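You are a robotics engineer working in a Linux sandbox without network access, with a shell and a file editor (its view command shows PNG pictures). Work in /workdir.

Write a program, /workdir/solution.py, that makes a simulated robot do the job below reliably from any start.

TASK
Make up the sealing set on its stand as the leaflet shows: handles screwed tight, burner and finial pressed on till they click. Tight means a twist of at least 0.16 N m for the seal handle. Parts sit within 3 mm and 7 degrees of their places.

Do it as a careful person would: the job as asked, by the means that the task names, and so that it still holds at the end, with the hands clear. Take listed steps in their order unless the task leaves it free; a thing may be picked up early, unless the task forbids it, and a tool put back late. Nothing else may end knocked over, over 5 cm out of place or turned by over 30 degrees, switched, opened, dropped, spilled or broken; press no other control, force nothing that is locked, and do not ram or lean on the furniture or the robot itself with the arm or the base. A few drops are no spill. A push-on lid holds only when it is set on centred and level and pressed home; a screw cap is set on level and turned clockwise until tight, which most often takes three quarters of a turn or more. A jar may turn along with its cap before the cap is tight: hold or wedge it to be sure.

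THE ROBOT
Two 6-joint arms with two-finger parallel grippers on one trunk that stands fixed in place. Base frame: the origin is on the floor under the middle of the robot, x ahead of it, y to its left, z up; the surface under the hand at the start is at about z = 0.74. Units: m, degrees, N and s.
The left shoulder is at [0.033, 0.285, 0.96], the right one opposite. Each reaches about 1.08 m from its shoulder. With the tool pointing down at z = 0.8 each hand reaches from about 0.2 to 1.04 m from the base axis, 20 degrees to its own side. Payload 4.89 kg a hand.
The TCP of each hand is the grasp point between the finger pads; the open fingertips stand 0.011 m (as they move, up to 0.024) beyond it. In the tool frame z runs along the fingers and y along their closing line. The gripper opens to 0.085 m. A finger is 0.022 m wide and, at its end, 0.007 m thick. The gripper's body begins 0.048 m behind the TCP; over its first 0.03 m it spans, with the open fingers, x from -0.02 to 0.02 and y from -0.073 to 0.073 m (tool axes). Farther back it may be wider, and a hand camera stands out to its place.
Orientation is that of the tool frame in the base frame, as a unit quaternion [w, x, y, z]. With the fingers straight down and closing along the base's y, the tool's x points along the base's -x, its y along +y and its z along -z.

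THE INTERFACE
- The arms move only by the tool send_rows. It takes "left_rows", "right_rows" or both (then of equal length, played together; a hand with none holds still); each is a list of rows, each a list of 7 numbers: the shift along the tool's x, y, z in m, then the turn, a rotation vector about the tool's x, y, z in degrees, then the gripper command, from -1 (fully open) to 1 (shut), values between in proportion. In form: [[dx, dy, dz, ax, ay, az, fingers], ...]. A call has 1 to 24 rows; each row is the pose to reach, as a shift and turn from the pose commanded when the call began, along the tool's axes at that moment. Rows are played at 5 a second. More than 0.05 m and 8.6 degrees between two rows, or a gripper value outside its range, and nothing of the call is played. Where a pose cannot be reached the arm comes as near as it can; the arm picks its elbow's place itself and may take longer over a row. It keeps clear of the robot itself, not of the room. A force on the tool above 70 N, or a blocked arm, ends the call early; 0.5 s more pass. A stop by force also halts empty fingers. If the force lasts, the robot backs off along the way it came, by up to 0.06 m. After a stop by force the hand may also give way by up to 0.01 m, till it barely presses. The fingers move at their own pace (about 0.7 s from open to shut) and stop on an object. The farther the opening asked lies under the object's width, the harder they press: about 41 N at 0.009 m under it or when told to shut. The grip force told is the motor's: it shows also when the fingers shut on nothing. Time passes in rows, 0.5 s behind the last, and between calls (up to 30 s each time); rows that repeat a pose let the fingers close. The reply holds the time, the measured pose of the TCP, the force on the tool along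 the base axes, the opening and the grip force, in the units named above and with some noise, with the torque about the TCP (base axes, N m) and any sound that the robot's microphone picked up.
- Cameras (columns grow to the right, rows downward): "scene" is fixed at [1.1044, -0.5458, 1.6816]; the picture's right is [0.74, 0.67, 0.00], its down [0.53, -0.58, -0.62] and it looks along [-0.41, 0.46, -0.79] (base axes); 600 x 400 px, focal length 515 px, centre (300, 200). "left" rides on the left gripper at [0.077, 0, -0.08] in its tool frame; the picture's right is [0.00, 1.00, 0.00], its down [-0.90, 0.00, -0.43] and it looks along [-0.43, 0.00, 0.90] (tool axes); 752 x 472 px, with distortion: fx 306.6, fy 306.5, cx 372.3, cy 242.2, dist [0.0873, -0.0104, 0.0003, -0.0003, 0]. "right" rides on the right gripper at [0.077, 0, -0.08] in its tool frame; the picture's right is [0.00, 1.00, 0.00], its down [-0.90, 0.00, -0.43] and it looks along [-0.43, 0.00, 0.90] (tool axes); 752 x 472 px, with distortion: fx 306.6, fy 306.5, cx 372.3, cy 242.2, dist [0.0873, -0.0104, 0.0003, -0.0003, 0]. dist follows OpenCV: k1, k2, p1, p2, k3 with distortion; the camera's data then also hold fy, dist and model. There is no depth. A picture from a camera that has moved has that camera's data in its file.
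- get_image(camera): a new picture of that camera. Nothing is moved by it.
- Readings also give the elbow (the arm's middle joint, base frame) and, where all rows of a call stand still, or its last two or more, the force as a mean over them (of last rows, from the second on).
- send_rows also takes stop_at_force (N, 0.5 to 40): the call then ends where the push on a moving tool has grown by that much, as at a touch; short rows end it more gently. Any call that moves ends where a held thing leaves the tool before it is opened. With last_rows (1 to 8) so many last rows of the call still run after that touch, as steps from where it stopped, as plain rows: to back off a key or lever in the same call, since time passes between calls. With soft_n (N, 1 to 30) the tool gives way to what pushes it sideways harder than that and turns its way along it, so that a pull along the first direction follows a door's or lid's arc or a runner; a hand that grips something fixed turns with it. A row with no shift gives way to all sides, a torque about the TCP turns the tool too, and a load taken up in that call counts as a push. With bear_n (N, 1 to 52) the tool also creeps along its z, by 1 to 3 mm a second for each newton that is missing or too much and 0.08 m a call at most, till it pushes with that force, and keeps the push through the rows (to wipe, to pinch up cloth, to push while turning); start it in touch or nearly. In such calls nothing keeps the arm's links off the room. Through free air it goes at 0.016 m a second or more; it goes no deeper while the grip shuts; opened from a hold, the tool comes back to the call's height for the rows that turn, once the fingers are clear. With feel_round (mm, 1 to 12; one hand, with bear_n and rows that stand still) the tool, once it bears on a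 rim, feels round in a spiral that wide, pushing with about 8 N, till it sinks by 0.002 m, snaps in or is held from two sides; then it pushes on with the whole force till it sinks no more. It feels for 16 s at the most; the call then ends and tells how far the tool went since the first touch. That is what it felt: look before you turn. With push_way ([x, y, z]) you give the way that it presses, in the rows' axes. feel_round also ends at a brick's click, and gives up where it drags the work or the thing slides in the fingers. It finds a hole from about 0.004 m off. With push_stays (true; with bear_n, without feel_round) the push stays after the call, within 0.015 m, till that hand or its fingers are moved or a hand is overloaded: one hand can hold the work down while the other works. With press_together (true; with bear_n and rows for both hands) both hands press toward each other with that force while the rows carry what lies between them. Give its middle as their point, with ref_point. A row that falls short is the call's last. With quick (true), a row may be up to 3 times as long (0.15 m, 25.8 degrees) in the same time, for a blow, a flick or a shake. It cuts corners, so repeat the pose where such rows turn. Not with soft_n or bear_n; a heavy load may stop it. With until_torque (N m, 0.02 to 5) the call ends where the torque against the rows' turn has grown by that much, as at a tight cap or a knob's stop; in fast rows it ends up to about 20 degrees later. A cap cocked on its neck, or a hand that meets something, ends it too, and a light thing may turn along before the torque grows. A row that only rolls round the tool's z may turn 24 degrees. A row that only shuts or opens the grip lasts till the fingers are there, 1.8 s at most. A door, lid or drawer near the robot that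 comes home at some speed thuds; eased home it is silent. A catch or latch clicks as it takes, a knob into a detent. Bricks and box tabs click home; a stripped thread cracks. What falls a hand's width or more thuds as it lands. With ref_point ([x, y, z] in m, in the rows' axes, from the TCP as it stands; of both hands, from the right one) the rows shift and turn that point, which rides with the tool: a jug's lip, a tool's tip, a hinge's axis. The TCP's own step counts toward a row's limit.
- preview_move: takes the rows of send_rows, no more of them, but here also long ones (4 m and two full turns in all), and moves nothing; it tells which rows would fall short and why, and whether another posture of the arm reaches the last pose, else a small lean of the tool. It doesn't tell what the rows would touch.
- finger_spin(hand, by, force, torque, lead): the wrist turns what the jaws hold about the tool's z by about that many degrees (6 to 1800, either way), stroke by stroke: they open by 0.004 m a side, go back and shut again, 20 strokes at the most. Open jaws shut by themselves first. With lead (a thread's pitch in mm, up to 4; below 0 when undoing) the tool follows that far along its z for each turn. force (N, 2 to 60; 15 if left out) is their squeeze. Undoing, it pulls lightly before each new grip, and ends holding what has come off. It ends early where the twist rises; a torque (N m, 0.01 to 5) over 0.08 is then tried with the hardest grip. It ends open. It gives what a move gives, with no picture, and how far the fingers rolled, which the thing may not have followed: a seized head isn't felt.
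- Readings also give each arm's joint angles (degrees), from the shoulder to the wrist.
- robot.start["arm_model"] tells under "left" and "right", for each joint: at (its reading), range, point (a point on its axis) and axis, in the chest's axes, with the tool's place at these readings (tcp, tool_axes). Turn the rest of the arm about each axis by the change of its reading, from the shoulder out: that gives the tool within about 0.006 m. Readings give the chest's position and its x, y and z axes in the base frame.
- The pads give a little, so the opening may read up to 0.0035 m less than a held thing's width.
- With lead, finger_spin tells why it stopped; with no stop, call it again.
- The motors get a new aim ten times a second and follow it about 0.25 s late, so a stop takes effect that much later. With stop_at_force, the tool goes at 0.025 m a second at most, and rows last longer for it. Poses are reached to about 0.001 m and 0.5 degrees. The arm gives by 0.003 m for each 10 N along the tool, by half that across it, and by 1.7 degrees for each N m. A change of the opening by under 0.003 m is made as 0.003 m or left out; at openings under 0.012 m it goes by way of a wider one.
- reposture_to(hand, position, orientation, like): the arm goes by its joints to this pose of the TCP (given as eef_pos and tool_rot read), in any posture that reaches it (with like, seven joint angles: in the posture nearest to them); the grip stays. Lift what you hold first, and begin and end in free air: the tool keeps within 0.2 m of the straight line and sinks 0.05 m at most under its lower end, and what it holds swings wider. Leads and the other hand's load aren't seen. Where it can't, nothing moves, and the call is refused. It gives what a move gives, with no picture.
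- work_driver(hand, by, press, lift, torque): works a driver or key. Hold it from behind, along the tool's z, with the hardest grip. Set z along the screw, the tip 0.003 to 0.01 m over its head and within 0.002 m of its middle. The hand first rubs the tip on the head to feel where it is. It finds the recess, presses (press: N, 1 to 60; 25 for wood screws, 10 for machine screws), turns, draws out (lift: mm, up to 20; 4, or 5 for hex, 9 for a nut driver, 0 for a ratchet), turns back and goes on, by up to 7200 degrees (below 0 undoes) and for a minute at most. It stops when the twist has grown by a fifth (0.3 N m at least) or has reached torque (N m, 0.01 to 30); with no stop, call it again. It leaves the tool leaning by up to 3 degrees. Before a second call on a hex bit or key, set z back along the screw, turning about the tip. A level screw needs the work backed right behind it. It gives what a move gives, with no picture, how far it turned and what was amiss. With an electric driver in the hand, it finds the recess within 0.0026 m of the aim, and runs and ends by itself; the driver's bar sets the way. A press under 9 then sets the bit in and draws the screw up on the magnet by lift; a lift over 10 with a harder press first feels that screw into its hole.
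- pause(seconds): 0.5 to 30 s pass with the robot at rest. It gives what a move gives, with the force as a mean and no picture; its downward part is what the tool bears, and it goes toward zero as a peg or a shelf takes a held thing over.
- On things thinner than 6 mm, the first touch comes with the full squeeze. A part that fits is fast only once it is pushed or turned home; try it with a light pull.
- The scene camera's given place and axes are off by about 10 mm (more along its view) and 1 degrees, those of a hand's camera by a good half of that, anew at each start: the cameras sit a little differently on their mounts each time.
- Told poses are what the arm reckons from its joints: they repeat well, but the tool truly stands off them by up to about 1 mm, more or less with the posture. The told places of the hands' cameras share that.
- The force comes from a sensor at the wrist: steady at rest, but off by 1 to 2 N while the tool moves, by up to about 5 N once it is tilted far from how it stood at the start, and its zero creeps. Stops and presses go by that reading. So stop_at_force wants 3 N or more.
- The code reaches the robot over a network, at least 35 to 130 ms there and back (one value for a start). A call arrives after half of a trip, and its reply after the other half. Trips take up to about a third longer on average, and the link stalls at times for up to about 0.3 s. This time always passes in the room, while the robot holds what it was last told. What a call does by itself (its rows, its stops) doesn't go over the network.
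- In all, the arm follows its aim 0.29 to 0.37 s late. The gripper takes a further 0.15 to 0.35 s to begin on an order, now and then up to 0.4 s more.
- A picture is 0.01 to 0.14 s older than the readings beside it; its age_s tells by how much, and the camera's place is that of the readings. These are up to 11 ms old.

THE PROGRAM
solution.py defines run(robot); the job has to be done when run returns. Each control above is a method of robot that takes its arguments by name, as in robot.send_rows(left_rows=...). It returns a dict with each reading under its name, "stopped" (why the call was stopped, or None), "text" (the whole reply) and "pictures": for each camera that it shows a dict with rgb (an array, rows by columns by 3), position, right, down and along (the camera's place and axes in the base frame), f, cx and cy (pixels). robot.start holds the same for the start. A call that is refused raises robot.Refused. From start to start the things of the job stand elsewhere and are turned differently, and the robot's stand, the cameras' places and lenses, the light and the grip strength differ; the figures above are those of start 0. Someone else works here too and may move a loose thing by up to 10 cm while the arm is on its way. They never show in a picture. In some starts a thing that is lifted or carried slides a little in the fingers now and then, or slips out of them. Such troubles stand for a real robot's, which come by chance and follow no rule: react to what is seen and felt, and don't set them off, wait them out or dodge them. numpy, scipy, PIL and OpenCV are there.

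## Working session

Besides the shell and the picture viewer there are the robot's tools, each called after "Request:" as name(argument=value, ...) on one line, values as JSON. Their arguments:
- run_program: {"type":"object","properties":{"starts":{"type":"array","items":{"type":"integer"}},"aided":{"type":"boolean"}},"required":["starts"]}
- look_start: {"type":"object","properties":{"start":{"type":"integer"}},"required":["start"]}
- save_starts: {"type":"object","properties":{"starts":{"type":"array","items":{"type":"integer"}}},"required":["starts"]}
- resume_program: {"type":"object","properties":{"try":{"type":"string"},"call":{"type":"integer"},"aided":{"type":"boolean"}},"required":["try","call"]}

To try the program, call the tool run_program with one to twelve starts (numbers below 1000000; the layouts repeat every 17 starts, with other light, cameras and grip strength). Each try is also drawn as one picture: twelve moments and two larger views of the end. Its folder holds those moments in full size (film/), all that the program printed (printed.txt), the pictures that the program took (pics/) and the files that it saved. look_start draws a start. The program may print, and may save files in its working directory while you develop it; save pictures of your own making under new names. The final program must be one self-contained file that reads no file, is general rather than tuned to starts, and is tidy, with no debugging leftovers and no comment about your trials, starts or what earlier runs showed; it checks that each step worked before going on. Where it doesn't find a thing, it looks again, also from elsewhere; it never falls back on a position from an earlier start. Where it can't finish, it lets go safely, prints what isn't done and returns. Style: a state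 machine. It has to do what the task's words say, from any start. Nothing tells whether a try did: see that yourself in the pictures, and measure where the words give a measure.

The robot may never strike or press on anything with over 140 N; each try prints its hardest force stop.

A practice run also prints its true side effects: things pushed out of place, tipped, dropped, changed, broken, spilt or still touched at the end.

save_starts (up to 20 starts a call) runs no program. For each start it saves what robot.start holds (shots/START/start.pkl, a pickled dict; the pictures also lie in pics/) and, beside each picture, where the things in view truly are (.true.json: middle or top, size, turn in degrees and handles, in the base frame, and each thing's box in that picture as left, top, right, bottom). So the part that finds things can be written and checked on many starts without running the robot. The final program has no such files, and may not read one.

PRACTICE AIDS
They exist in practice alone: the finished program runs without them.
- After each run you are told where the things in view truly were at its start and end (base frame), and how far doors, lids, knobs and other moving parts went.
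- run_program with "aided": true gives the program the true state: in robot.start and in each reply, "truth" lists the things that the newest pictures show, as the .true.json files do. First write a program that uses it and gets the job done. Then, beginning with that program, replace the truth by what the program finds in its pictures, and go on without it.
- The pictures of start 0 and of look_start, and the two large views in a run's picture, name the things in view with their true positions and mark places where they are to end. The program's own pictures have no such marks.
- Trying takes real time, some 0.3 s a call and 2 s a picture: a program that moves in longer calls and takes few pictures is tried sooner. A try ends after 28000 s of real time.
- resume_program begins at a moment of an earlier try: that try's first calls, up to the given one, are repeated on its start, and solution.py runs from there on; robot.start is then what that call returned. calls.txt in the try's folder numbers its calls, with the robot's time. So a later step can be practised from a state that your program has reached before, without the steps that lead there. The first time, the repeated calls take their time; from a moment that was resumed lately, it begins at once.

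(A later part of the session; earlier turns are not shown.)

```bash
cd /workdir && cat src/d_arm.py src/e_world.py
```

```text
# ---------------------------------------------------------------- the arms

JOINT_LIMITS = np.array([(-100, 100), (-60, 105), (15, 158), (-20, 215), (25, 155), (-171, 171)])
SIGN = {'left': 1, 'right': -1}
DOWN = np.diag([-1.0, 1, -1])
SHUT = 0.0


class Trouble(Exception):
    """A step did not work out; the state machine decides how to go on."""


def tool_axes(yaw, pitch=0.0):
    return turn(Z, yaw) @ DOWN @ turn(Y, pitch)


def shoulder(side):
    return np.array([0.06, 0.42 * SIGN[side], 0.96])


def posture(side, tool):
    """The arm's joint angles and the middles of its joints from the hand to the shoulder; None if out of reach.
    The last angle grows as the tool turns about its own z."""
    mirror = np.array([1, -SIGN[side], 1])
    base = shoulder('right')
    x, z = tool.R[:, 0] * mirror, tool.R[:, 2] * mirror
    wrist = tool.p * mirror - 0.242 * z - base
    if length(wrist[:2]) < 0.2:
        return None
    pan = np.arctan2(wrist[1], wrist[0]) - np.arcsin(0.134 / length(wrist[:2]))
    ahead, aside = np.array([[np.cos(pan), np.sin(pan), 0], [-np.sin(pan), np.cos(pan), 0]])
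    link = unit(cross(z, aside))
    knuckle = wrist - 0.1 * link
    bend = ((knuckle @ ahead) ** 2 + knuckle[2] ** 2 - 0.425 ** 2 - 0.392 ** 2) / (2 * 0.425 * 0.392)
    if abs(bend) > 1:
        return None
    elbow = np.arccos(bend)
    lift = np.arctan2(knuckle @ ahead, knuckle[2]) - np.arctan2(0.392 * np.sin(elbow), 0.425 + 0.392 * bend)
    angles = np.degrees([pan, lift, elbow, lift + elbow + np.pi / 2 - np.arctan2(link @ ahead, link[2]),
                         np.arccos(z @ aside), -SIGN[side] * np.arctan2(cross(x, link) @ z, -link @ x)])
    if (angles < JOINT_LIMITS[:, 0]).any() or (angles > JOINT_LIMITS[:, 1]).any():
        return None
    elbow_at = 0.425 * (np.sin(lift) * ahead + np.cos(lift) * Z)
    joints = np.array([wrist + 0.11 * z, wrist, knuckle, knuckle - 0.14 * aside, elbow_at, elbow_at + 0.138 * aside,
                       0.138 * aside])
    return angles, (joints + base) * mirror


def within_reach(side, tool):
    """The pose, drawn toward the shoulder until the arm reaches it."""
    inward = unit((shoulder(side) - tool.p) * [1, 1, 0])
    for by in np.arange(0, 0.4, 0.01):
        if posture(side, tool.shifted(by * inward)):
            return tool.shifted((by + 0.01) * inward) if by else tool
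    raise Trouble(f'a place is out of reach of the {side} arm')


def vantage(side, target, yaw, distance, pitch=0):
    """A pose of the tool in which its camera looks at the target from a distance, between and ahead of the fingers."""
    R = tool_axes(bearing(target - shoulder(side)) + yaw, pitch)
    return within_reach(side, Pose(target - R @ (CAMERA_PLACE + distance * unit(Z - 0.3 * X)), R))


def between(side, start, goal):
    """A function from 0..1 to the poses on the straight way, twisting round the way that the wrist allows, and the
    way's length and turn."""
    axis, tilt = unit(cross(start.R[:, 2], goal.R[:, 2])), angle_between(start.R[:, 2], goal.R[:, 2])
    twist = bearing(((turn(axis, tilt) @ start.R).T @ goal.R)[:, 0])
    ends = [posture(side, pose) for pose in (start, goal)]
    if None not in ends:
        wanted = ends[1][0][5] - ends[0][0][5]
        twist = wanted + wrap(twist - wanted)

    def at(share):
        return Pose(start.p + share * (goal.p - start.p), turn(axis, tilt * share) @ start.R @ turn(Z, twist * share))
    return at, length(goal.p - start.p), float(np.hypot(tilt, twist))


def eased(effort):
    """Shares of a way that takes so many full-speed rows, with a soft start and end."""
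    for count in itertools.count(1):
        rows = np.arange(1, count + 1)
        steps = np.minimum(np.minimum(0.5 * rows, 0.22 * rows[::-1] ** 1.4), 1)
        if steps.sum() >= effort:
            return np.cumsum(steps) / steps.sum()


class Hand:
    """One arm. pose is where its tool is measured to be, aim where it was told to go."""

    def __init__(self, robot, side):
        self.robot, self.side = robot, side
        self.camera = Camera()
        self.asked, self.clicked = OPEN, False
        self.read(robot.start)
        self.lose_aim()

    def read(self, reply):
        side = self.side
        w, x, y, z = reply[side + '_tool_rot']
        self.pose = Pose(reply[side + '_eef_pos'], Rotation.from_quat([x, y, z, w]).as_matrix())
        self.force, self.torque = np.array(reply[side + '_force']), np.array(reply[side + '_ft_torque'])
        self.opening, self.squeeze = reply[side + '_grip_width'], reply[side + '_grip_force']
        self.text, self.stopped = reply.get('text', ''), reply.get('stopped')
        self.clicked |= any(line.startswith('heard') and ('snap' in line or 'click' in line)
                            for line in self.text.splitlines())

    def lose_aim(self):
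        self.aim, self.doubt = self.pose, np.diag([1.5 * MM] * 3 + [0.02] * 3) ** 2

    def move_aim(self, pose):
        """Rows are relative to the aim, so an error in its turn grows into an error of place along the way."""
        growth = np.eye(6)
        growth[:3, 3:] = np.cross(np.eye(3), pose.p - self.aim.p).T
        self.aim, self.doubt = pose, growth @ self.doubt @ growth.T + np.diag([0.03 * MM] * 3 + [1e-4] * 3) ** 2

    def correct_aim(self):
        """In free air the tool stands close to its aim: a Kalman step brings the two together."""
        gap = np.r_[self.pose.p - self.aim.p, Rotation.from_matrix(self.pose.R @ self.aim.R.T).as_rotvec()]
        noise = np.diag([0.5 * MM] * 3 + [0.004] * 3) ** 2
        if gap @ np.linalg.solve(self.doubt + noise, gap) > 40:
            return self.lose_aim()
        gain = self.doubt @ np.linalg.inv(self.doubt + noise)
        change = gain @ gap
        self.aim = Pose(self.aim.p + change[:3], turn(np.degrees(change[3:]), 1) @ self.aim.R)
        self.doubt -= gain @ self.doubt

    def play(self, poses, **options):
        """Sends the tool through the poses, one a row. Returns whether it went all the way."""
        fingers = float(np.clip(1 - 2 * self.asked / OPEN, -1, 1))
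        for first in range(0, len(poses), 24):
            batch = poses[first:first + 24]
            steps = [self.aim.inverse() @ pose for pose in batch]
            rows = [[*step.p.tolist(), *Rotation.from_matrix(step.R).as_rotvec(degrees=True).tolist(), fingers]
                    for step in steps]
            self.read(self.robot.send_rows(**{self.side + '_rows': rows}, **options))
            if self.stopped and "row's line" in self.text:
                way = unit(batch[-1].p - self.aim.p)
                self.move_aim(self.aim.shifted(way * ((self.pose.p - self.aim.p) @ way)))
                self.doubt[:3, :3] += np.outer(way, way) * MM ** 2
                return False
            if self.stopped or 'out of reach' in self.text or 'bear_n' in options:
                self.lose_aim()
                return False
            self.move_aim(batch[-1])
        return True

    def travel(self, *goals, speed=0.07):
        poses = []
        for start, goal in zip([self.aim, *goals], goals):
            at, distance, degrees = between(self.side, start, goal)
            if distance > 0.05 * MM or degrees > 0.05:
                poses += [at(share) for share in eased(max(distance / speed, degrees / 20))]
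        if poses:
            if not self.play(poses + poses[-1:], quick=True):
                raise Trouble(f'the {self.side} arm was stopped on its way')
            self.correct_aim()

    def feel(self, way, newtons, row=5 * MM):
        """Moves by way until something pushes back. Returns whether it did."""
        count = max(int(np.ceil(length(way) / row)), 1)
        return not self.play([self.aim.shifted(way * k / count) for k in range(1, count + 1)], stop_at_force=newtons)

    def rest(self, rows=2, **options):
        return self.play([self.aim] * rows, **options)

    def fingers(self, opening):
        self.asked = opening
        self.rest(1)

    def downward(self):
        return (-self.aim.R[2]).tolist()

    def holds(self, width):
        return self.asked == SHUT and max(width - 6 * MM, 3 * MM) < self.opening < width + 3 * MM

    def look(self):
        picture = self.robot.get_image(camera=self.side)['pictures'][self.side]
        return View(picture, self.camera, self.pose, self.opening)


# ---------------------------------------------------------------- what is on the table

class World:
    """The stand, trays and leaflet, the loose parts, and the steps with the parts that are on the stand. refuted are
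    parts that a close look did not bear out; shunned are poses of the tool in which the present step went wrong."""

    def __init__(self):
        self.fixtures, self.loose, self.steps = {}, [], leaflet_steps()
        self.refuted, self.shunned = [], []

    @property
    def stand(self):
        return self.fixtures['stand']

    @property
    def seal_tray(self):
        return self.fixtures['seal tray']

    @property
    def mounted(self):
        return [step.part for step in self.steps if step.part]

    def things(self, apart=None):
        return [thing for thing in [*self.fixtures.values(), *self.loose, *self.mounted] if thing is not apart]

    def missing(self):
        return Counter(step.kind for step in self.steps if not step.part) - Counter(part.kind for part in self.loose)

    def floor(self, points):
        """The height of the level surface under each point."""
        heights = np.full(len(points), TABLE_Z)
        for kind in FLOORS.keys() & self.fixtures.keys():
            thing = self.fixtures[kind]
            over = (np.abs(thing.pose.into(points)[:, :2]) < thing.shape.high[:2]).all(axis=1)
            heights[over] = np.maximum(heights[over], TABLE_Z + FLOORS[kind])
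        return heights

    def seat(self, step, height):
        """The pose of a step's part with its underside at this height (mm) of the stand."""
        seat = self.stand.pose @ Pose(np.array([*step.place, height]) * MM)
        if step.on and step.on.part:
            seat.p[:2] = step.on.part.pose.out(Z * step.on.part.shape.height)[:2]
        return seat

    def move_stand(self, pose):
        change = pose @ self.stand.pose.inverse()
        for thing in [self.stand, *self.mounted]:
            thing.pose = change @ thing.pose

    def height_of(self, part):
        return self.stand.pose.into(part.pose.p)[2] / MM

    def refit_stand(self, views):
        """Takes the stand's pose from pictures, also if it has been moved. Returns whether they bear it out."""
        stand = self.stand.at(self.stand.pose)
        share, count = fit(stand, views, self.loose + self.mounted, (2, 2, 1), (0, 0, 1), (4, 2.5, 1.5))
        if share < 0.55 and match(stand, views, 0.13, 45) > 0.4:
            share, count = fit(stand, views, [], (5, 5, 1), (0, 0, 3), (8, 4, 2.5, 1.5))
        if share < 0.55 or count < 40:
            return False
        self.move_stand(stand.pose)
        return True

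    def fit_seated(self, part, views, apart=None, rise_mm=2.5):
        """Fits a part that stands upright in its place on the stand, and returns its likeness."""
        others = self.things(apart or part)
        fit(part, views, others, (0.5, 0.5, rise_mm), (0, 0, part.shape.square), (5, 2.5, 1.5))
        return likeness(part, views, others)

    def find_tray(self, kind, views, near, within=0.11):
        """Looks for a tray round a place. Returns whether its rim is clearly seen."""
        tray = Thing(kind, flat_pose(*near[:2], TABLE_Z))
        if match(tray, views, within, 45) < 0.35:
            return False
        sure = fit(tray, views, self.loose, (3, 3, 0), (0, 0, 1.5), (4, 2.5, 1.5))[0] > 0.55
        if sure or kind not in self.fixtures:
            self.fixtures[kind] = tray
        return sure

    def find_leaflet(self, views):
        """The leaflet leans back behind the seal tray."""
        behind = Pose((-0.16, 0, 0), turn(Z, 90) @ turn(X, 90 - LEAFLET_LEAN))
        leaflet = self.fixtures['leaflet'] = Thing('leaflet', self.seal_tray.pose @ behind)
        match_leaflet(leaflet, views, 0.12, 10)
        fit(leaflet, views, [], (6, 6, 0), (0, 0, 2), (5, 3, 2))

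    def settle(self, part, views, shift_mm=2, others=None):
        """Fits a loose part as it rests on a level floor, or as it leans if that fits clearly better. Returns its
        likeness."""
        others = self.things(part) if others is None else others
        turns = part.shape.square or 10 < part.tilt < 170
        fit(part, views, others, (shift_mm, shift_mm, 0), (0, 0, 10 * turns), (2 * shift_mm, 3, 2, 1.5))
        level = likeness(part, views, others)
        if level and len(views) > 1:
            leaning = part.at(part.pose)
            fit(leaning, views, others, (1, 1, 1), (4, 4, 2 * turns), (4, 2.5, 1.5))
            better = likeness(leaning, views, others) or 0
            if better > level + 0.12 and angle_between(leaning.axis, part.axis) > 3:
                part.pose = leaning.pose
                return better
        return level

    def track(self, part, view):
        """Fits a loose part that may have rolled or been nudged a little way. Returns its likeness."""
        others, fits = self.things(part), []
        for shift in [np.zeros(3), *grid_of(np.zeros(3), 12 * MM, 3 * MM)]:
            seen = part.at(part.pose.shifted(shift))
            fits.append(((self.settle(seen, [view], 3, others) or 0) - 0.1 * bool(fits), seen.pose))
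            if fits[0][0] > 0.75:
                break
        like, part.pose = max(fits, key=lambda entry: entry[0])
        return like

    def overlaps(self, part):
        return any(length(other.middle - part.middle) < other.shape.size + part.shape.size
                   and other.distance(part.inside).min() < 0 for other in [self.stand, *self.loose, *self.mounted])

    def search(self, *areas):
        """Looks for the missing parts in areas, each given by its middle and pictures of it: first for clear standing
        ones, then for all."""
        grids, centres = [], cKDTree([centre[:2] for centre, _ in areas])
        for centre, _ in areas:
            spots = grid_of(centre, 0.26, 2 * MM)
            spots[:, 2] = self.floor(spots)
            grids.append(spots[np.linalg.norm((spots - centre)[:, :2], axis=1) < centres.query(spots[:, :2])[0] + 0.07])
        for attitudes, least in (((False,), 0.62), ((False, True), 0.5)):
            candidates = []
            for (kind, count), lying in itertools.product(self.missing().items(), attitudes):
                for spots, (_, views) in zip(grids, areas):
                    tried = []
                    for score, part in guesses(kind, views, spots, lying):
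                        if len(tried) > count + 4 or score < least - 0.3:
                            break
                        if not self.overlaps(part) and not any(part.is_near(other) for other in tried):
                            bold = part.shape.material in ('red', 'green', 'blue')
                            quality = (score + (self.settle(part, views) or 0)) / 2 + 0.08 * bold
                            candidates.append((quality - 0.1 * sum(map(part.is_near, self.refuted)), part))
                            tried.append(part)
            for quality, part in sorted(candidates, key=lambda entry: -entry[0]):
                if quality > least and self.missing()[part.kind] and not self.overlaps(part):
                    self.loose.append(part)

    def review(self, views, centre, radius):
        """Refits the loose parts near a place, and returns those that are no longer where they were."""
        gone = []
        for part in self.loose:
            if length((part.middle - centre)[:2]) < radius and part not in views[0].carried:
                seen = part.at(part.pose)
                like = self.settle(seen, views, 2.5, self.things(part))
                if like is not None and like < 0.2:
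                    gone.append(part)
                elif like is not None and like > 0.55:
                    part.pose = seen.pose
        return gone


MARGIN = 15 * MM
LINK_SHARES = np.linspace(0, 1, 14)[:, None, None]
LINK_RADII = np.array([(0.042, 0.072, 0.072, 0.072, 0.09, 0.09)] + [(0.042, 0.046, 0.046, 0.05, 0.062, 0.06)] * 13)


class Room:
    """The space that the things leave free, apart from the part that is being handled. Gaps count up to MARGIN."""

    def __init__(self, world, apart=None):
        self.world = world
        cloud = np.vstack([thing.skin for thing in world.things(apart)])
        self.cloud = cloud[np.argsort(cloud[:, 2])]
        self.heights = self.cloud[:, 2].copy()
        self.tree = cKDTree(self.cloud)

    def hand_gap(self, tool, opening, shifts=((0, 0, 0),)):
        """The gap under the hand at a pose, and round it at shifts from that pose."""
        hand = gripper(opening)
        corners = tool.out(hand.corners)
        gap = min((corners[:, 2] - self.world.floor(corners)).min(), MARGIN)
        if gap <= 0:
            return gap
        low, high = hand.corners.min(axis=0) - MARGIN, hand.corners.max(axis=0) + MARGIN
        for shift in shifts:
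            local = tool.shifted(shift).into(
                self.cloud[np.searchsorted(self.heights, corners[:, 2].min() + shift[2] - MARGIN):])
            gap = min(gap, hand.distance(local[((local > low) & (local < high)).all(axis=1)]))
            if gap <= 0:
                break
        return gap

    def arm_gap(self, joints):
        middles = joints[:-1] + LINK_SHARES * np.diff(joints, axis=0)
        free = np.minimum(self.tree.query(middles, distance_upper_bound=0.11)[0], middles[..., 2] - TABLE_Z)
        return min((free - LINK_RADII).min(), MARGIN)

    def part_gap(self, skin):
        return min(self.tree.query(skin, distance_upper_bound=MARGIN)[0].min(),
                   (skin[:, 2] - self.world.floor(skin)).min(), MARGIN)

    def gap(self, hand, tool, load):
        """The least gap round the arm, the hand and the points of its load (tool frame); below zero out of reach."""
        arm = posture(hand.side, tool)
        if arm is None:
            return -1.0
        return min(self.arm_gap(arm[1]), self.hand_gap(tool, hand.opening),
                   self.hand_gap(tool, hand.asked) if load is None else self.part_gap(tool.out(load)))

    def is_clear(self, hand, start, goal, load, margin):
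        at, distance, degrees = between(hand.side, start, goal)
        shares = np.linspace(0, 1, int(distance / 0.012 + degrees / 7) + 2)
        return all(self.gap(hand, at(share), load) >= margin for share in shares)

    def route(self, hand, goal, load=None):
        """Waypoints up, across and down to the goal. An empty hand crosses above the height of any loose part."""
        start = hand.aim
        if self.gap(hand, goal, load) < 0:
            raise Trouble(f'there is no room for the {hand.side} arm')
        margins = [min(self.gap(hand, pose, load) - 2 * MM, 3 * MM) for pose in (start, goal)]
        lowest = max(min(start.p[2], goal.p[2]), TABLE_Z + 0.125 if load is None else 0)
        for height in np.arange(lowest, 1.25, 0.015):
            up, across = (within_reach(hand.side, pose.raised(height)) for pose in (start, goal))
            if (self.is_clear(hand, up, across, load, 0.8 * MARGIN) and self.is_clear(hand, start, up, load, margins[0])
                    and self.is_clear(hand, across, goal, load, margins[1])):
                return up, across, goal
        raise Trouble(f'there is no free way for the {hand.side} arm')
```

```bash
cd /workdir && cat src/f_plan.py
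```

```text
# ---------------------------------------------------------------- planning

PITCHES = (0, 15, -15, 30, -30, 45, -45, 60, -60, 90, -90, 135, -135, 180)
SWEEP = np.array([0, 12, 25, 45, 70, 100]) * MM
STEEPEST = 56


@dataclass
class Grasp:
    """The tool's pose in the part's frame, the width held, and the opening with which the fingers come and go."""
    tool: Pose
    width: float
    opening: float
    cost: float = 0.0


def grasp_at(tip, pitch, width, play=4.5 * MM, cost=0.0):
    R = tool_axes(0, pitch)
    return Grasp(Pose(tip - R[:, 2] * fingertip(width), R), width, width + 2 * play, cost)


@cache
def work_grasps(kind):
    """The ways to hold a part to screw or press it on: from straight above, or leaning for a longer reach."""
    height, width = np.multiply(SHAPES[kind].work, MM)
    return [grasp_at(Z * (height + 11 * MM * np.sin(np.radians(abs(pitch)))), pitch, width, 3.7 * MM * (width > 0),
                     abs(pitch) / 4) for pitch in (0, 8, -8, 15, -15, 22, -22)]


@cache
def grasps(kind):
    """The ways to hold a part across its axis, the best first."""
    shape, found = SHAPES[kind], []
    for (low, high, width, cost), pitch in itertools.product(shape.grips, PITCHES):
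        axis = np.outer(np.arange(low + 0.25, high, 0.5), Z) * MM
        for across, height in itertools.product(range(-12, 13, 3), np.arange(low - 8, high + 8, 2 + (high > 70) * 3)):
            tip = np.array([across, 0, height]) * MM
            off_axis = np.clip(across, -4.5, 4.5) if shape.square and width > 10 and abs(pitch) == 45 else 0
            stretch = axis + off_axis * MM * X
            x, _, z = Pose(tip, tool_axes(0, pitch)).into(stretch).T / MM
            touched = (np.abs(x) < 8.5) & (z < -1) & (z > -35)
            cover = touched.sum() / 2
            if cover < 4:
                continue
            lever = abs(stretch[touched, 2].mean() - shape.middle[2]) / MM
            merit = (cost + max(12 - cover, 0) ** 2 / 14 + (35 - cover) / 25 + lever / 30
                     + (abs(x[touched].mean()) + abs(off_axis)) / 3)
            for play, extra in ((4.5 * MM, 0), (2.5 * MM, 2)):
                grasp = grasp_at(tip, pitch, width * MM, play, merit + extra)
                skin = grasp.tool.into(shape.skin[::2])
                if (gripper(grasp.width + 2 * MM).distance(skin) > 0.5 * MM
                        and gripper(grasp.opening).distance(np.vstack([skin + Z * by for by in SWEEP[:4]])) > 2 * MM):
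                    found.append(grasp)
    return sorted(found, key=lambda grasp: grasp.cost)


def equivalents(shape, pose, either_end=False):
    """The poses in which a part looks the same as in this one."""
    axis = pose.R[:, 2]
    lying = abs(axis[2]) < 0.9
    if lying and not shape.square:
        level = unit(cross(Z, axis))
        pose = Pose(pose.p, np.c_[cross(level, axis), level, axis])
    ends = [pose, pose @ Pose(Z * shape.height, turn(X, 180))] if either_end and shape.reversible else [pose]
    turns = np.arange(0, 360, 90 if shape.square else 10 if lying else 15)
    return [end @ flat_pose(0, 0, 0, degrees) for end in ends for degrees in turns]


def crowding(gap):
    return np.inf if gap < 1.2 * MM else max(6 - gap / MM, 0) ** 2 / 5


def best_way(room, hand, poses, grasp, limit=np.inf):
    """Of the poses that a part may have, the one at which the hand comes and goes best with this grasp: its cost and
    the pose, or None if all cost more than limit."""
    leans = np.degrees(np.arccos(np.clip([-pose.R[2] @ grasp.tool.R[:, 2] for pose in poses], -1, 1)))
    best = None
    for k in np.argsort(leans):
        cost, tool = leans[k] / 12, poses[k] @ grasp.tool
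        if leans[k] > STEEPEST or cost >= limit:
            break
        if cost + crowding(room.hand_gap(tool, grasp.width, ())) >= limit or not (arm := posture(hand.side, tool)):
            continue
        _, _, elbow, _, _, wrist = arm[0]
        cost += max(35 - elbow, 0) / 10 + abs(wrist) / 250 + 3 * sum(map(tool.is_near, room.world.shunned))
        if cost >= limit:
            continue
        back = -tool.R[:, 2]
        arms = [arm, *(posture(hand.side, tool.shifted(way)) for way in (0.06 * Z, 0.06 * back, 0.11 * back))]
        if not all(arms[:3]):
            continue
        gap = room.hand_gap(tool, grasp.opening, np.outer(SWEEP, back))
        if cost + crowding(gap) < limit:
            gap = min(gap, room.hand_gap(tool, grasp.width, np.outer(SWEEP, Z)),
                      *(room.arm_gap(arm[1]) - 8 * MM for arm in arms if arm))
            if cost + crowding(gap) < limit:
                limit = cost + crowding(gap)
                best = limit, poses[k]
    return best


def stroke_room(room, hand, pose, grasp):
    """How far the hand can turn a part about its axis from this pose: anticlockwise and clockwise."""
    def is_free(degrees):
        tool = pose @ flat_pose(0, 0, 0, degrees) @ grasp.tool
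        arm = posture(hand.side, tool)
        return (arm and arm[0][2] > 22 and room.arm_gap(arm[1]) > 8 * MM
                and room.hand_gap(tool, grasp.opening, [-Z * 8 * MM]) > 1.5 * MM)
    return [8 * len(list(itertools.takewhile(is_free, way * np.arange(8, 360, 8)))) for way in (1, -1)]


def best_screwing(room, hand, poses, grasp, limit=np.inf):
    """As best_way, for the pose from which the hand can turn the part farthest."""
    if way := best_way(room, hand, poses, grasp, limit):
        back, on = stroke_room(room, hand, way[1], grasp)
        cost = way[0] + 600 / max(back + on, 1) - 1.7
        for degrees in range(back, -1, -8) if back + on > 60 and cost < limit else ():
            if start := best_way(room, hand, [way[1] @ flat_pose(0, 0, 0, degrees)], grasp):
                return cost, start[1]
    return None


@dataclass
class Move:
    """One move of a part, from pick to goal. If it isn't final, the goal is a free place from which to go on."""
    cost: float
    hand: Hand
    part: Thing
    grasp: Grasp
    pick: Pose
    goal: Pose
    final: bool


def best_move(room, hand, part, choices, goals, final, limit):
    """The cheapest of the grasps that suits both the part as it is and one of the goals; None if none is under limit."""
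    picks = equivalents(part.shape, part.pose, either_end=True)
    best_goal = best_screwing if final and part.kind == 'handle' else best_way
    best = None
    for grasp in choices:
        if grasp.cost >= limit:
            break
        if pick := best_way(room, hand, picks, grasp, limit - grasp.cost):
            if goal := best_goal(room, hand, goals, grasp, limit - grasp.cost - pick[0]):
                limit = grasp.cost + pick[0] + goal[0]
                best = Move(limit, hand, part, grasp, pick[1], goal[1], final)
    return best


def reaches(hand, point, spare=0.0):
    """Whether the hand gets over a point with its fingers straight down."""
    outward = unit((point - shoulder(hand.side)) * [1, 1, 0])
    return all(posture(hand.side, Pose(point + spare * outward + Z * height, tool_axes(bearing(outward))))
               for height in (0.04, 0.16))


def free_spots(world, room, hands, near):
    """The roomiest level places between the trays or in them that all the hands reach."""
    points = grid_of(world.stand.pose.p, 0.4, 0.02)
    ahead = world.seal_tray.pose.R[:, 0]
    offsets = points - world.stand.pose.p
    points = points[(offsets @ ahead > -0.22) & (offsets @ ahead < 0.12) & (np.abs(offsets @ cross(Z, ahead)) < 0.33)]
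    points[:, 2] = world.floor(points)
    space = np.min([room.tree.query(points + Z * height)[0] for height in (0.005, 0.04)], axis=0)
    order = np.argsort(-np.minimum(space, 0.07) + 0.05 * np.linalg.norm(points - near, axis=1))
    spots = []
    for point in points[order[space[order] > 0.03]]:
        if (len(spots) < 3 and all(length(point - spot) > 0.05 for spot in spots)
                and all(reaches(hand, point, 0.02) for hand in hands)):
            spots.append(point)
    return spots


def standing_at(kind, spots):
    return [pose for spot in spots for pose in equivalents(SHAPES[kind], Pose(spot))]


@cache
def slanted_grasps(kind):
    """For either side of the camera, the best grasp at 45 degrees that also clears the floor under the lying part."""
    def cost(grasp):
        corners = grasp.tool.out(gripper(grasp.width).corners)
        return grasp.cost + crowding(SHAPES[kind].high[0] - (corners[:, 0] * np.sign(grasp.tool.R[0, 2])).max())
    return [min((grasp for grasp in grasps(kind) if angle_between(grasp.tool.R[:, 2], way) < 1), key=cost)
            for way in (tool_axes(0, 45)[:, 2], tool_axes(0, -45)[:, 2])]


def lying_at(room, hand, kind, spots):
    """Poses in which a part lies on a spot so that the hand can then stand it up, and what that would cost."""
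    shape, options = SHAPES[kind], []
    rests = [pose for pose in resting_poses(kind, True) if abs(pose.R[2, 2]) < 0.2]
    for spot, rest, grasp in itertools.product(spots, rests[::len(rests) // 8], slanted_grasps(kind)):
        if room.part_gap(rest.shifted(spot + Z * MARGIN).out(shape.skin)) > 8 * MM:
            if way := best_way(room, hand, equivalents(shape, rest.shifted(spot)), grasp):
                options.append((way[0] + grasp.cost + 6, way[1]))
    options = sorted(options, key=lambda option: option[0])[:4]
    return [pose for _, rest in options for pose in equivalents(shape, rest)], options[0][0] if options else np.inf


def plan_step(world, hands, step):
    """Plans to put a part straight on the stand. Failing that, to stand it up or to lay it down in a free place.
    None if no part can be got at."""
    parts = [(part, Room(world, part)) for part in world.loose if part.kind == step.kind]
    seats = equivalents(SHAPES[step.kind], world.seat(step, step.rest))
    choices = work_grasps(step.kind) if step.kind == 'handle' else grasps(step.kind)
    best = None
    for (part, room), hand in itertools.product(parts, hands):
        switch = 0 if hand is hands[0] else 1.5
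        if move := best_move(room, hand, part, choices, seats, True, best.cost - switch if best else 20):
            best, move.cost = move, move.cost + switch
    if best:
        return best
    nearest = min(hands, key=lambda hand: length(shoulder(hand.side) - seats[0].p))
    for (part, room), hand in itertools.product(parts, hands):
        finisher = hand if reaches(hand, seats[0].p) else nearest
        spots = free_spots(world, room, {hand, finisher}, part.middle)
        for goals, later in ((standing_at(step.kind, spots), 0), lying_at(room, finisher, step.kind, spots)):
            if move := best_move(room, hand, part, grasps(step.kind), goals, False, (best.cost if best else 30) - later):
                best, move.cost = move, move.cost + later
    return best


def plan_aside(world, move, held):
    """Plans to put down a part that is in the fingers."""
    room = Room(world, move.part)
    grasp = Grasp(held.inverse(), move.grasp.width, move.grasp.opening)
    spots = free_spots(world, room, [move.hand], move.hand.aim.p)
    for goals in (standing_at(move.part.kind, spots), lying_at(room, move.hand, move.part.kind, spots)[0]):
        if way := best_way(room, move.hand, goals, grasp):
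            return Move(way[0], move.hand, move.part, move.grasp, move.pick, way[1], False)
    raise Trouble('there is no place to put the part down')


def plan_fastening(world, hands, part):
    """The hand and grasp with which to screw or press a part that is set on."""
    room, poses = Room(world, part), equivalents(part.shape, part.pose)
    best_goal = best_screwing if part.kind == 'handle' else best_way
    moves = [Move(way[0] + grasp.cost + 1.5 * switch, hand, part, grasp, way[1], way[1], True)
             for (switch, hand), grasp in itertools.product(enumerate(hands), work_grasps(part.kind))
             if (way := best_goal(room, hand, poses, grasp))]
    if not moves:
        raise Trouble('there is no room to fasten the part')
    return min(moves, key=lambda move: move.cost)
```

```bash
cd /workdir && cat src/g_job.py
```

```text
# ---------------------------------------------------------------- the job

TIGHT = 0.25
THREAD_LEAD = 1 * MM
MOST_SETBACKS = 8


class State(Enum):
    SURVEY = auto()     # find the stand, trays, leaflet and parts, and calibrate the cameras
    CHOOSE = auto()     # take the next step of the leaflet
    FIND = auto()       # look again for parts that aren't where they were
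    PLAN = auto()       # choose the part, the hand and the grasp
    APPROACH = auto()   # go over the part and look at it
    GRASP = auto()
    CARRY = auto()      # go over the goal and look at it and at the part in the fingers
    INSERT = auto()
    SET_DOWN = auto()   # put the part in a free place, to take it anew
    SCREW = auto()
    PRESS = auto()
    CHECK = auto()      # see that the part is home
    INSPECT = auto()    # see that the whole set is in place
    RECOVER = auto()
    FINISH = auto()
    END = auto()


class Job:
    def __init__(self, robot):
        self.robot, self.world = robot, World()
        self.hands = [Hand(robot, 'left'), Hand(robot, 'right')]
        self.step = self.move = self.held = self.last_seen = None
        self.surveyed, self.setbacks, self.inspections, self.slid = False, 0, 0, 0.0

    def run(self, state=State.SURVEY):
        while state is not State.END:
            try:
                state = getattr(self, state.name.lower())()
            except (Trouble, self.robot.Refused) as trouble:
                print(f'{self.step.name if self.step else "survey"}, {state.name}: {trouble}')
                state = State.END if state is State.FINISH else State.RECOVER
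        undone = [step.name for step in self.world.steps if not step.done]
        print('Not done: ' + ', '.join(undone) if undone else 'The sealing set is made up.')

    # -------- moving and looking

    @property
    def hand(self):
        return self.hands[0]

    def go(self, goal):
        """Takes the working hand to a pose by a free way, with room under what it holds in case that slides."""
        if self.held is None:
            self.hand.travel(*Room(self.world).route(self.hand, goal))
        else:
            part = self.move.part
            load = self.held.out(part.shape.skin[::3])
            load = np.vstack([load, load - goal.R[2] * self.slack(goal)])
            self.hand.travel(*Room(self.world, part).route(self.hand, goal, load), speed=0.05)

    def slack(self, tool):
        """How far the held part can slide down and still be held, with the tool at this pose."""
        top = (tool @ self.held).out(self.move.part.shape.skin)[:, 2].max()
        return np.clip(top - tool.out(Z * fingertip(self.move.grasp.width))[2] - 4 * MM, 0, 40 * MM)

    def park(self):
        sign = SIGN[self.hand.side]
        self.go(Pose((0.36, 0.6 * sign, 1.13), tool_axes(30 * sign)))

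    def use(self, hand):
        if hand is not self.hand:
            self.park()
            self.hands.reverse()

    def use_nearest(self, place):
        if not reaches(self.hand, place):
            self.use(min(self.hands, key=lambda hand: length(shoulder(hand.side) - place)))

    def look_at_scene(self):
        return View(self.robot.get_image(camera='scene')['pictures']['scene'], Camera())

    def look_at(self, target, yaw, distance, pitch=0):
        self.hand.asked = OPEN
        self.go(vantage(self.hand.side, target, yaw, distance, pitch))
        return self.hand.look()

    def look_round(self, target, distance=0.27):
        """Pictures from three sides, a little different after each setback."""
        wrist = posture(self.hand.side, self.hand.aim)
        way = 1 if wrist and wrist[0][5] > 0 else -1
        swerve = 17 * (self.setbacks % 3)
        return [self.look_at(target, way * yaw + swerve, distance) for yaw in (-110, 0, 110)]

    def hover(self, part, grasp):
        """The pose from which the hand goes straight along its fingers to a grasp."""
        tool = part.pose @ grasp.tool
        tips = tool.out(Z * fingertip(grasp.opening))
        rise = max(part.skin[:, 2].max() + 0.02, TABLE_Z + 0.075, tips[2] + 0.03) - tips[2]
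        return within_reach(self.hand.side, tool.shifted(tool.R[:, 2] * max(rise / tool.R[2, 2], -0.11)))

    def close_in(self, part, grasp):
        """From the hover pose, goes round the part and shuts the fingers."""
        hand, tool = self.hand, part.pose @ grasp.tool
        way = tool.R[:, 2] * min((tool.p - hand.aim.p) @ tool.R[:, 2], 0.08)
        hand.travel(tool.shifted(-way), speed=0.03)
        if hand.feel(way, 5) and length(hand.pose.p - tool.p) > 1.5 * MM:
            raise Trouble('the fingers met something on their way')
        hand.fingers(SHUT)
        if grasp.width and not hand.holds(grasp.width):
            raise Trouble(f'the fingers shut to {hand.opening / MM:.0f} mm, not on the part')

    def let_go(self, part, grasp):
        hand = self.hand
        hand.fingers(grasp.opening)
        self.held = None
        back = -hand.aim.R[:, 2]
        clear = part.skin[:, 2].max() + 0.02 - hand.aim.out(Z * fingertip(grasp.opening))[2]
        hand.travel(within_reach(hand.side, hand.aim.shifted(back * np.clip(clear / back[2], 0.03, 0.1))), speed=0.03)

    def forget(self, part):
        self.last_seen = part.middle
        self.world.refuted.append(part)
        self.world.loose = [other for other in self.world.loose if other is not part]

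    # -------- states

    def survey(self):
        world = self.world
        scene = self.look_at_scene()
        first_views = [scene, *(hand.look() for hand in self.hands)]
        for hand in self.hands:
            hand.travel(hand.aim.raised(1.1))
        self.find_stand(first_views)
        areas = []
        for hand in sorted(self.hands, key=lambda each: each.side != 'right'):
            self.use(hand)
            kind = TRAYS[hand.side]
            beside = world.stand.pose.p - 0.27 * Y if kind == 'seal tray' else world.seal_tray.pose.out(0.53 * Y)
            overview = self.look_at(beside, 0, 0.4)
            within = 0.11 + 0.03 * self.setbacks
            world.find_tray(kind, [overview], beside, within)
            if kind == 'seal tray' and kind in world.fixtures:
                world.find_leaflet([scene, overview])
            areas.append((world.stand.pose.p, self.calibrate_camera()))
            scene = self.look_at_scene()
            overview.update()
            near = world.fixtures[kind].pose.p if kind in world.fixtures else beside
            views = self.look_round(near + 0.02 * Z)
            if not world.find_tray(kind, [overview, *views], near, within):
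                raise Trouble(f'the {kind} is not in sight')
            areas.append((world.fixtures[kind].pose.p, [overview, *views]))
            if kind == 'seal tray':
                align(scene, world.stand)
                world.find_leaflet([scene, overview, *views])
        world.search(*areas[1:])
        self.surveyed = True
        return State.CHOOSE

    def find_stand(self, views):
        for yaw in (0, -40, 40):
            stands = [Thing('stand', flat_pose(0.75, 0.05, TABLE_Z)) for _ in views]
            scores = [match(stand, [view], 0.36, 180, 5 * MM) for stand, view in zip(stands, views)]
            if max(scores) > 0.5:
                self.world.fixtures['stand'] = stands[np.argmax(scores)]
                return
            self.hand.travel(vantage(self.hand.side, np.array([0.75, 0, TABLE_Z]), yaw, 0.45))
            views = [self.hand.look()]
        raise Trouble('the stand is not in sight')

    def calibrate_camera(self):
        stand, views = self.world.stand, []
        for distance in (0.25, 0.3):
            views += self.look_round(stand.middle, distance)
            views.append(self.look_at(stand.middle, 30, distance, 25))
            if calibrate(stand, views):
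                return views
        raise Trouble(f'the {self.hand.side} camera cannot be calibrated on the stand')

    def choose(self):
        step = next((step for step in self.world.steps if not step.done), None)
        if step is None:
            return State.INSPECT
        if step is not self.step:
            self.step, self.setbacks, self.world.shunned = step, 0, []
        if step.part:
            return self.fastening()
        return State.PLAN if any(part.kind == step.kind for part in self.world.loose) else State.FIND

    def fastening(self):
        if self.step.kind == 'handle':
            return State.SCREW
        return State.PRESS if SHAPES[self.step.kind].work else State.CHECK

    def find(self):
        world, step = self.world, self.step
        middle = world.stand.pose.p
        places = [] if self.last_seen is None else [self.last_seen]
        places += [*(world.fixtures[kind].pose.p for kind in TRAYS.values()), middle]
        places += [middle + [ahead, aside, 0] for ahead in (0.17, -0.2) for aside in (0, 0.3, -0.3)]
        self.last_seen = None
        for place in places:
            self.look_over(np.array([*place[:2], TABLE_Z + 0.02]))
            if step.part or any(part.kind == step.kind for part in world.loose):
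                return State.CHOOSE
        raise Trouble('the part is nowhere to be seen')

    def look_over(self, place):
        """Brings what is known of the things round a place up to date."""
        world, step = self.world, self.step
        self.use_nearest(place)
        views = self.look_round(place, 0.29)
        for kind in TRAYS.values():
            if length(world.fixtures[kind].pose.p - place) < 0.25:
                world.find_tray(kind, views, world.fixtures[kind].pose.p)
        if length(world.stand.pose.p - place) < 0.25 and world.refit_stand(views):
            seated = Thing(step.kind, world.seat(step, step.rest))
            if (world.fit_seated(seated, views) or 0) > 0.6 and abs(world.height_of(seated) - step.rest) < 2:
                step.part = seated
        for part in world.review(views, place, 0.2):
            world.loose.remove(part)
        world.search((place, views))

    def plan(self):
        self.move = plan_step(self.world, self.hands, self.step)
        if self.move is None:
            for part in [part for part in self.world.loose if part.kind == self.step.kind]:
                self.forget(part)
            raise Trouble('no part can be got at')
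        self.move.part.pose = self.move.pick
        return State.APPROACH

    def approach(self):
        world, part, grasp = self.world, self.move.part, self.move.grasp
        self.use(self.move.hand)
        self.hand.asked = grasp.opening
        world.shunned.append(part.pose @ grasp.tool)
        self.go(self.hover(part, grasp))
        view = self.hand.look()
        if world.track(part, view) < (0.25 if self.setbacks > 2 else 0.45):
            self.forget(part)
            raise Trouble('the part is not where it was')
        if (gone := world.review([view], part.middle, 0.11)) and not self.setbacks:
            self.last_seen = gone[0].middle
            raise Trouble(f'a {gone[0].kind} nearby is not where it was')
        if not best_way(Room(world, part), self.hand, [part.pose], grasp):
            raise Trouble('there is less room for the fingers than there seemed to be')
        return State.GRASP

    def grasp(self):
        hand, part, grasp = self.hand, self.move.part, self.move.grasp
        self.close_in(part, grasp)
        held = grasp.tool.inverse()
        self.held = held.shifted((hand.pose.into(part.middle) - held.out(part.shape.middle)) * [1, 0, 1])
        self.slid = 0.0
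        self.lift_out()
        return State.CARRY

    def lift_out(self):
        """Lifts the held part straight up, out of any hole and off any pin."""
        hand, entry = self.hand, self.world.seat(self.step, self.step.entry).p
        foot = (hand.aim @ self.held).p
        rise = max(0.02, entry[2] + 0.008 - foot[2] if length((foot - entry)[:2]) < 0.02 else 0)
        hand.travel(hand.aim.shifted(Z * rise), speed=0.015)

    def carry(self):
        world, hand, move, step = self.world, self.hand, self.move, self.step
        part, before, tool = move.part, world.stand.pose, move.goal @ self.held.inverse()
        rise = max(25 * MM, self.slack(tool) + 5 * MM) + (step.depth if move.final else 0)
        self.go(within_reach(hand.side, tool.shifted(Z * rise)))
        view = hand.look()
        if not hand.holds(move.grasp.width):
            raise Trouble('the part has slipped out')
        slanted = min(move.pick.R[2, 2], move.goal.R[2, 2]) < 0.99
        self.held = fit_held(part, self.held, view, world.things(part), self.slack(tool), slanted)
        self.slid += (move.goal @ self.held.inverse()).p[2] - tool.p[2]
        if not move.final:
            world.review([view], move.goal.p, 0.11)
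            return State.SET_DOWN
        if not world.refit_stand([view]):
            raise Trouble('the stand is not clearly seen')
        if step.on:
            world.fit_seated(step.on.part, [view], rise_mm=0)
        seat = world.seat(step, step.rest)
        shift = length(seat.p - move.goal.p)
        move.goal = Pose(seat.p, seat.R @ before.R.T @ move.goal.R)
        if shift > 8 * MM:
            raise Trouble('the stand has been moved')
        return State.INSERT

    def insert(self):
        """Lowers the part until it bears. On the rim it feels round; in the opening it pushes till it is down."""
        hand, move, step = self.hand, self.move, self.step
        seated = move.goal @ self.held.inverse()
        hand.clicked = False
        hand.travel(seated.shifted(Z * (step.depth + self.slack(seated) + 5 * MM)), speed=0.02)
        before = np.inf
        for attempt in range(5):
            short = self.lower_to(seated.p[2])
            if short + self.slid < step.depth / 2 or (abs(short) < step.depth / 2 if step.on else self.is_caught()):
                if short < 2.5 * MM or before - short < 0.5 * MM:
                    break
                before = short
                hand.rest(4, bear_n=10, push_way=hand.downward())
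            elif attempt < 2:
                hand.rest(4, bear_n=10, feel_round=3 + attempt, push_way=hand.downward())
            else:
                raise Trouble('the part does not go in')
        self.world.loose.remove(move.part)
        step.part, move.part.pose = move.part, move.goal
        if step.kind == 'handle':
            return State.SCREW
        self.let_go(move.part, move.grasp)
        return State.CHECK if hand.clicked else self.fastening()

    def lower_to(self, height):
        """Lowers the tool until the part bears, which it should at the height. Returns how far above that it does."""
        hand, hanging = self.hand, self.hand.force[2]
        for _ in range(20):
            touched = hand.feel(Z * min(height - 2.5 * MM - hand.aim.p[2], -2.5 * MM), 4, 3 * MM)
            if not hand.holds(self.move.grasp.width):
                raise Trouble('the part has slipped out')
            if touched or hand.force[2] - hanging > 3:
                return hand.pose.p[2] - height
        raise Trouble('there is nothing under the part')

    def is_caught(self):
        """Whether the part meets something to either side, as it does in its hole or on its pin."""
        hand, middle, pushes = self.hand, self.hand.aim.shifted(Z * MM), []
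        for side in (1, -1, 0):
            hand.play([middle @ Pose(side * 2.5 * MM * Y)] * 4)
            pushes.append(hand.force @ middle.R[:, 1])
        return min(pushes[2] - pushes[0], pushes[1] - pushes[2]) > 1.5

    def set_down(self):
        hand, move = self.hand, self.move
        resting = move.goal @ self.held.inverse()
        hand.travel(resting.shifted(Z * (self.slack(resting) + 8 * MM)), speed=0.02)
        self.lower_to(resting.p[2])
        move.part.pose = move.goal
        self.let_go(move.part, move.grasp)
        self.setbacks += 1
        return State.CHOOSE if self.setbacks <= MOST_SETBACKS else State.FINISH

    def take_hold(self):
        """Grips a part that is set on, to fasten it."""
        move = self.move = plan_fastening(self.world, self.hands, self.step.part)
        move.part.pose = move.pick
        self.use(move.hand)
        self.hand.asked = move.grasp.opening
        self.go(self.hover(move.part, move.grasp))
        self.see_seated(self.step.home - 2.5, self.step.rest + 4)
        self.close_in(move.part, move.grasp)

    def screw(self):
        """Turns the handle in long strokes until the twist rises, then bit by bit until it is tight."""
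        if self.held is None:
            self.take_hold()
        self.held = None
        hand, part, grasp = self.hand, self.step.part, self.move.grasp
        back, on = stroke_room(Room(self.world, part), hand, hand.aim @ grasp.tool.inverse(), grasp)
        span, idle, turned, bits = back + on, hand.torque[2], 0, 0
        while not bits or hand.torque[2] - idle < TIGHT:
            if turned > 11 * 360 or span < 40:
                raise Trouble('the handle does not get tight')
            if on < (4 if bits else 20):
                on += self.regrip(min(64, span - on) if bits else span - on)
                continue
            before = hand.aim
            if bits:
                self.twist(4, rests=2)
                bits = bits + 1 if bits < 12 or hand.torque[2] - idle > 0.08 else 0
            elif not self.twist(on, until_torque=0.1):
                bits = 1
            stroke = wrap(-bearing((hand.aim.R @ before.R.T)[:, 0]) - 168) + 168
            on, turned = on - stroke, turned + max(stroke, 4)
        part.pose.p[2] = self.world.seat(self.step, self.step.home).p[2]
        self.let_go(part, grasp)
        return State.CHECK

    def twist(self, degrees, rests=0, lead=THREAD_LEAD, **options):
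        """Turns the hand clockwise about the handle's axis, following the thread down."""
        tool = self.move.grasp.tool
        rows = int(np.ceil(abs(degrees) / (21 if tool.R[2, 2] < -0.999 else 8)))
        axis = self.hand.aim @ tool.inverse()
        poses = [axis @ flat_pose(0, 0, -lead * by / 360, -by) @ tool for by in np.arange(1, rows + 1) * degrees / rows]
        return self.hand.play(poses + poses[-1:] * rests, **options)

    def regrip(self, degrees):
        hand, grasp = self.hand, self.move.grasp
        hand.fingers(grasp.opening)
        if not self.twist(-degrees, rests=1, lead=0):
            raise Trouble('the hand cannot turn back')
        hand.fingers(SHUT)
        if not hand.holds(grasp.width):
            raise Trouble('the handle is no longer between the fingers')
        return degrees

    def press(self):
        """Bears down on the part, harder each time, until it clicks."""
        self.take_hold()
        hand, step = self.hand, self.step
        hand.clicked = False
        hand.feel(-Z * 8 * MM, 4, 2 * MM)
        for newtons in (15, 25, 35, 45, 52):
            if not hand.clicked:
                hand.rest(6, bear_n=newtons, push_way=hand.downward())
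        self.let_go(step.part, self.move.grasp)
        if not hand.clicked:
            raise Trouble('the part does not click')
        step.part.pose.p[2] = self.world.seat(step, step.home).p[2]
        return State.CHECK

    def see_seated(self, lowest, highest):
        """Sees that the step's part is in its place, between two heights (mm). If it isn't, it counts as loose."""
        world, step, part = self.world, self.step, self.step.part
        back, asked = self.hand.aim, self.hand.asked
        for second_look in (False, True):
            views = self.look_round(part.middle, 0.22) if second_look else [self.hand.look()]
            seen = part.at(part.pose)
            like = world.fit_seated(seen, views, apart=part) or 0
            if like > 0.4 and lowest < world.height_of(seen) < highest:
                part.pose = seen.pose
                if second_look:
                    self.hand.asked = asked
                    self.go(back)
                return
        step.part = None
        if like > 0.5:
            world.loose.append(seen)
        self.last_seen = part.middle
        raise Trouble('the part is not in its place')

    def check(self):
        step = self.step
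        self.see_seated(step.home - 3, step.home + 2.5)
        step.part.pose.p[2] = self.world.seat(step, step.home).p[2]
        step.done = True
        return State.CHOOSE

    def inspect(self):
        """Takes up again the steps whose parts have left the stand."""
        world = self.world
        self.inspections += 1
        self.use_nearest(world.stand.pose.p)
        views = self.look_round(world.stand.middle + 0.03 * Z, 0.3)
        world.refit_stand(views)
        for step in world.steps:
            like = world.fit_seated(step.part.at(step.part.pose), views, apart=step.part)
            if like is not None and like < 0.2:
                step.part, step.done = None, False
        complete = all(step.done for step in world.steps)
        return State.FINISH if complete or self.inspections > 2 else State.CHOOSE

    def recover(self):
        hand, move = self.hand, self.move
        self.setbacks += 1
        if self.setbacks > MOST_SETBACKS:
            return State.FINISH
        if not self.surveyed:
            return State.SURVEY
        hand.rest()
        if self.held is not None and hand.holds(move.grasp.width):
            self.lift_out()
            if self.setbacks % 2 == 0:
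                self.world.shunned.append(move.goal @ move.grasp.tool)
                self.move = plan_aside(self.world, move, self.held)
            return State.CARRY
        self.withdraw()
        return State.CHOOSE if self.last_seen is None else State.FIND

    def withdraw(self):
        """Opens the fingers and draws the hand back from whatever it is near."""
        hand = self.hand
        if self.held is not None:
            self.move.part.pose = hand.pose @ self.held
            self.forget(self.move.part)
            self.held = None
        if hand.asked == SHUT:
            hand.fingers(hand.opening + 7 * MM)
        if hand.aim.p[2] < TABLE_Z + 0.13:
            self.last_seen = hand.aim.p if self.last_seen is None else self.last_seen
            hand.travel(within_reach(hand.side, hand.aim.shifted(-0.06 * hand.aim.R[:, 2])), speed=0.02)

    def finish(self):
        """Puts down what is still held and takes the hand clear."""
        if self.held is not None and self.hand.holds(self.move.grasp.width):
            self.move = plan_aside(self.world, self.move, self.held)
            self.carry()
            self.set_down()
        self.withdraw()
        if self.world.fixtures:
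            self.park()
        return State.END


def run(robot):
    Job(robot).run()
```

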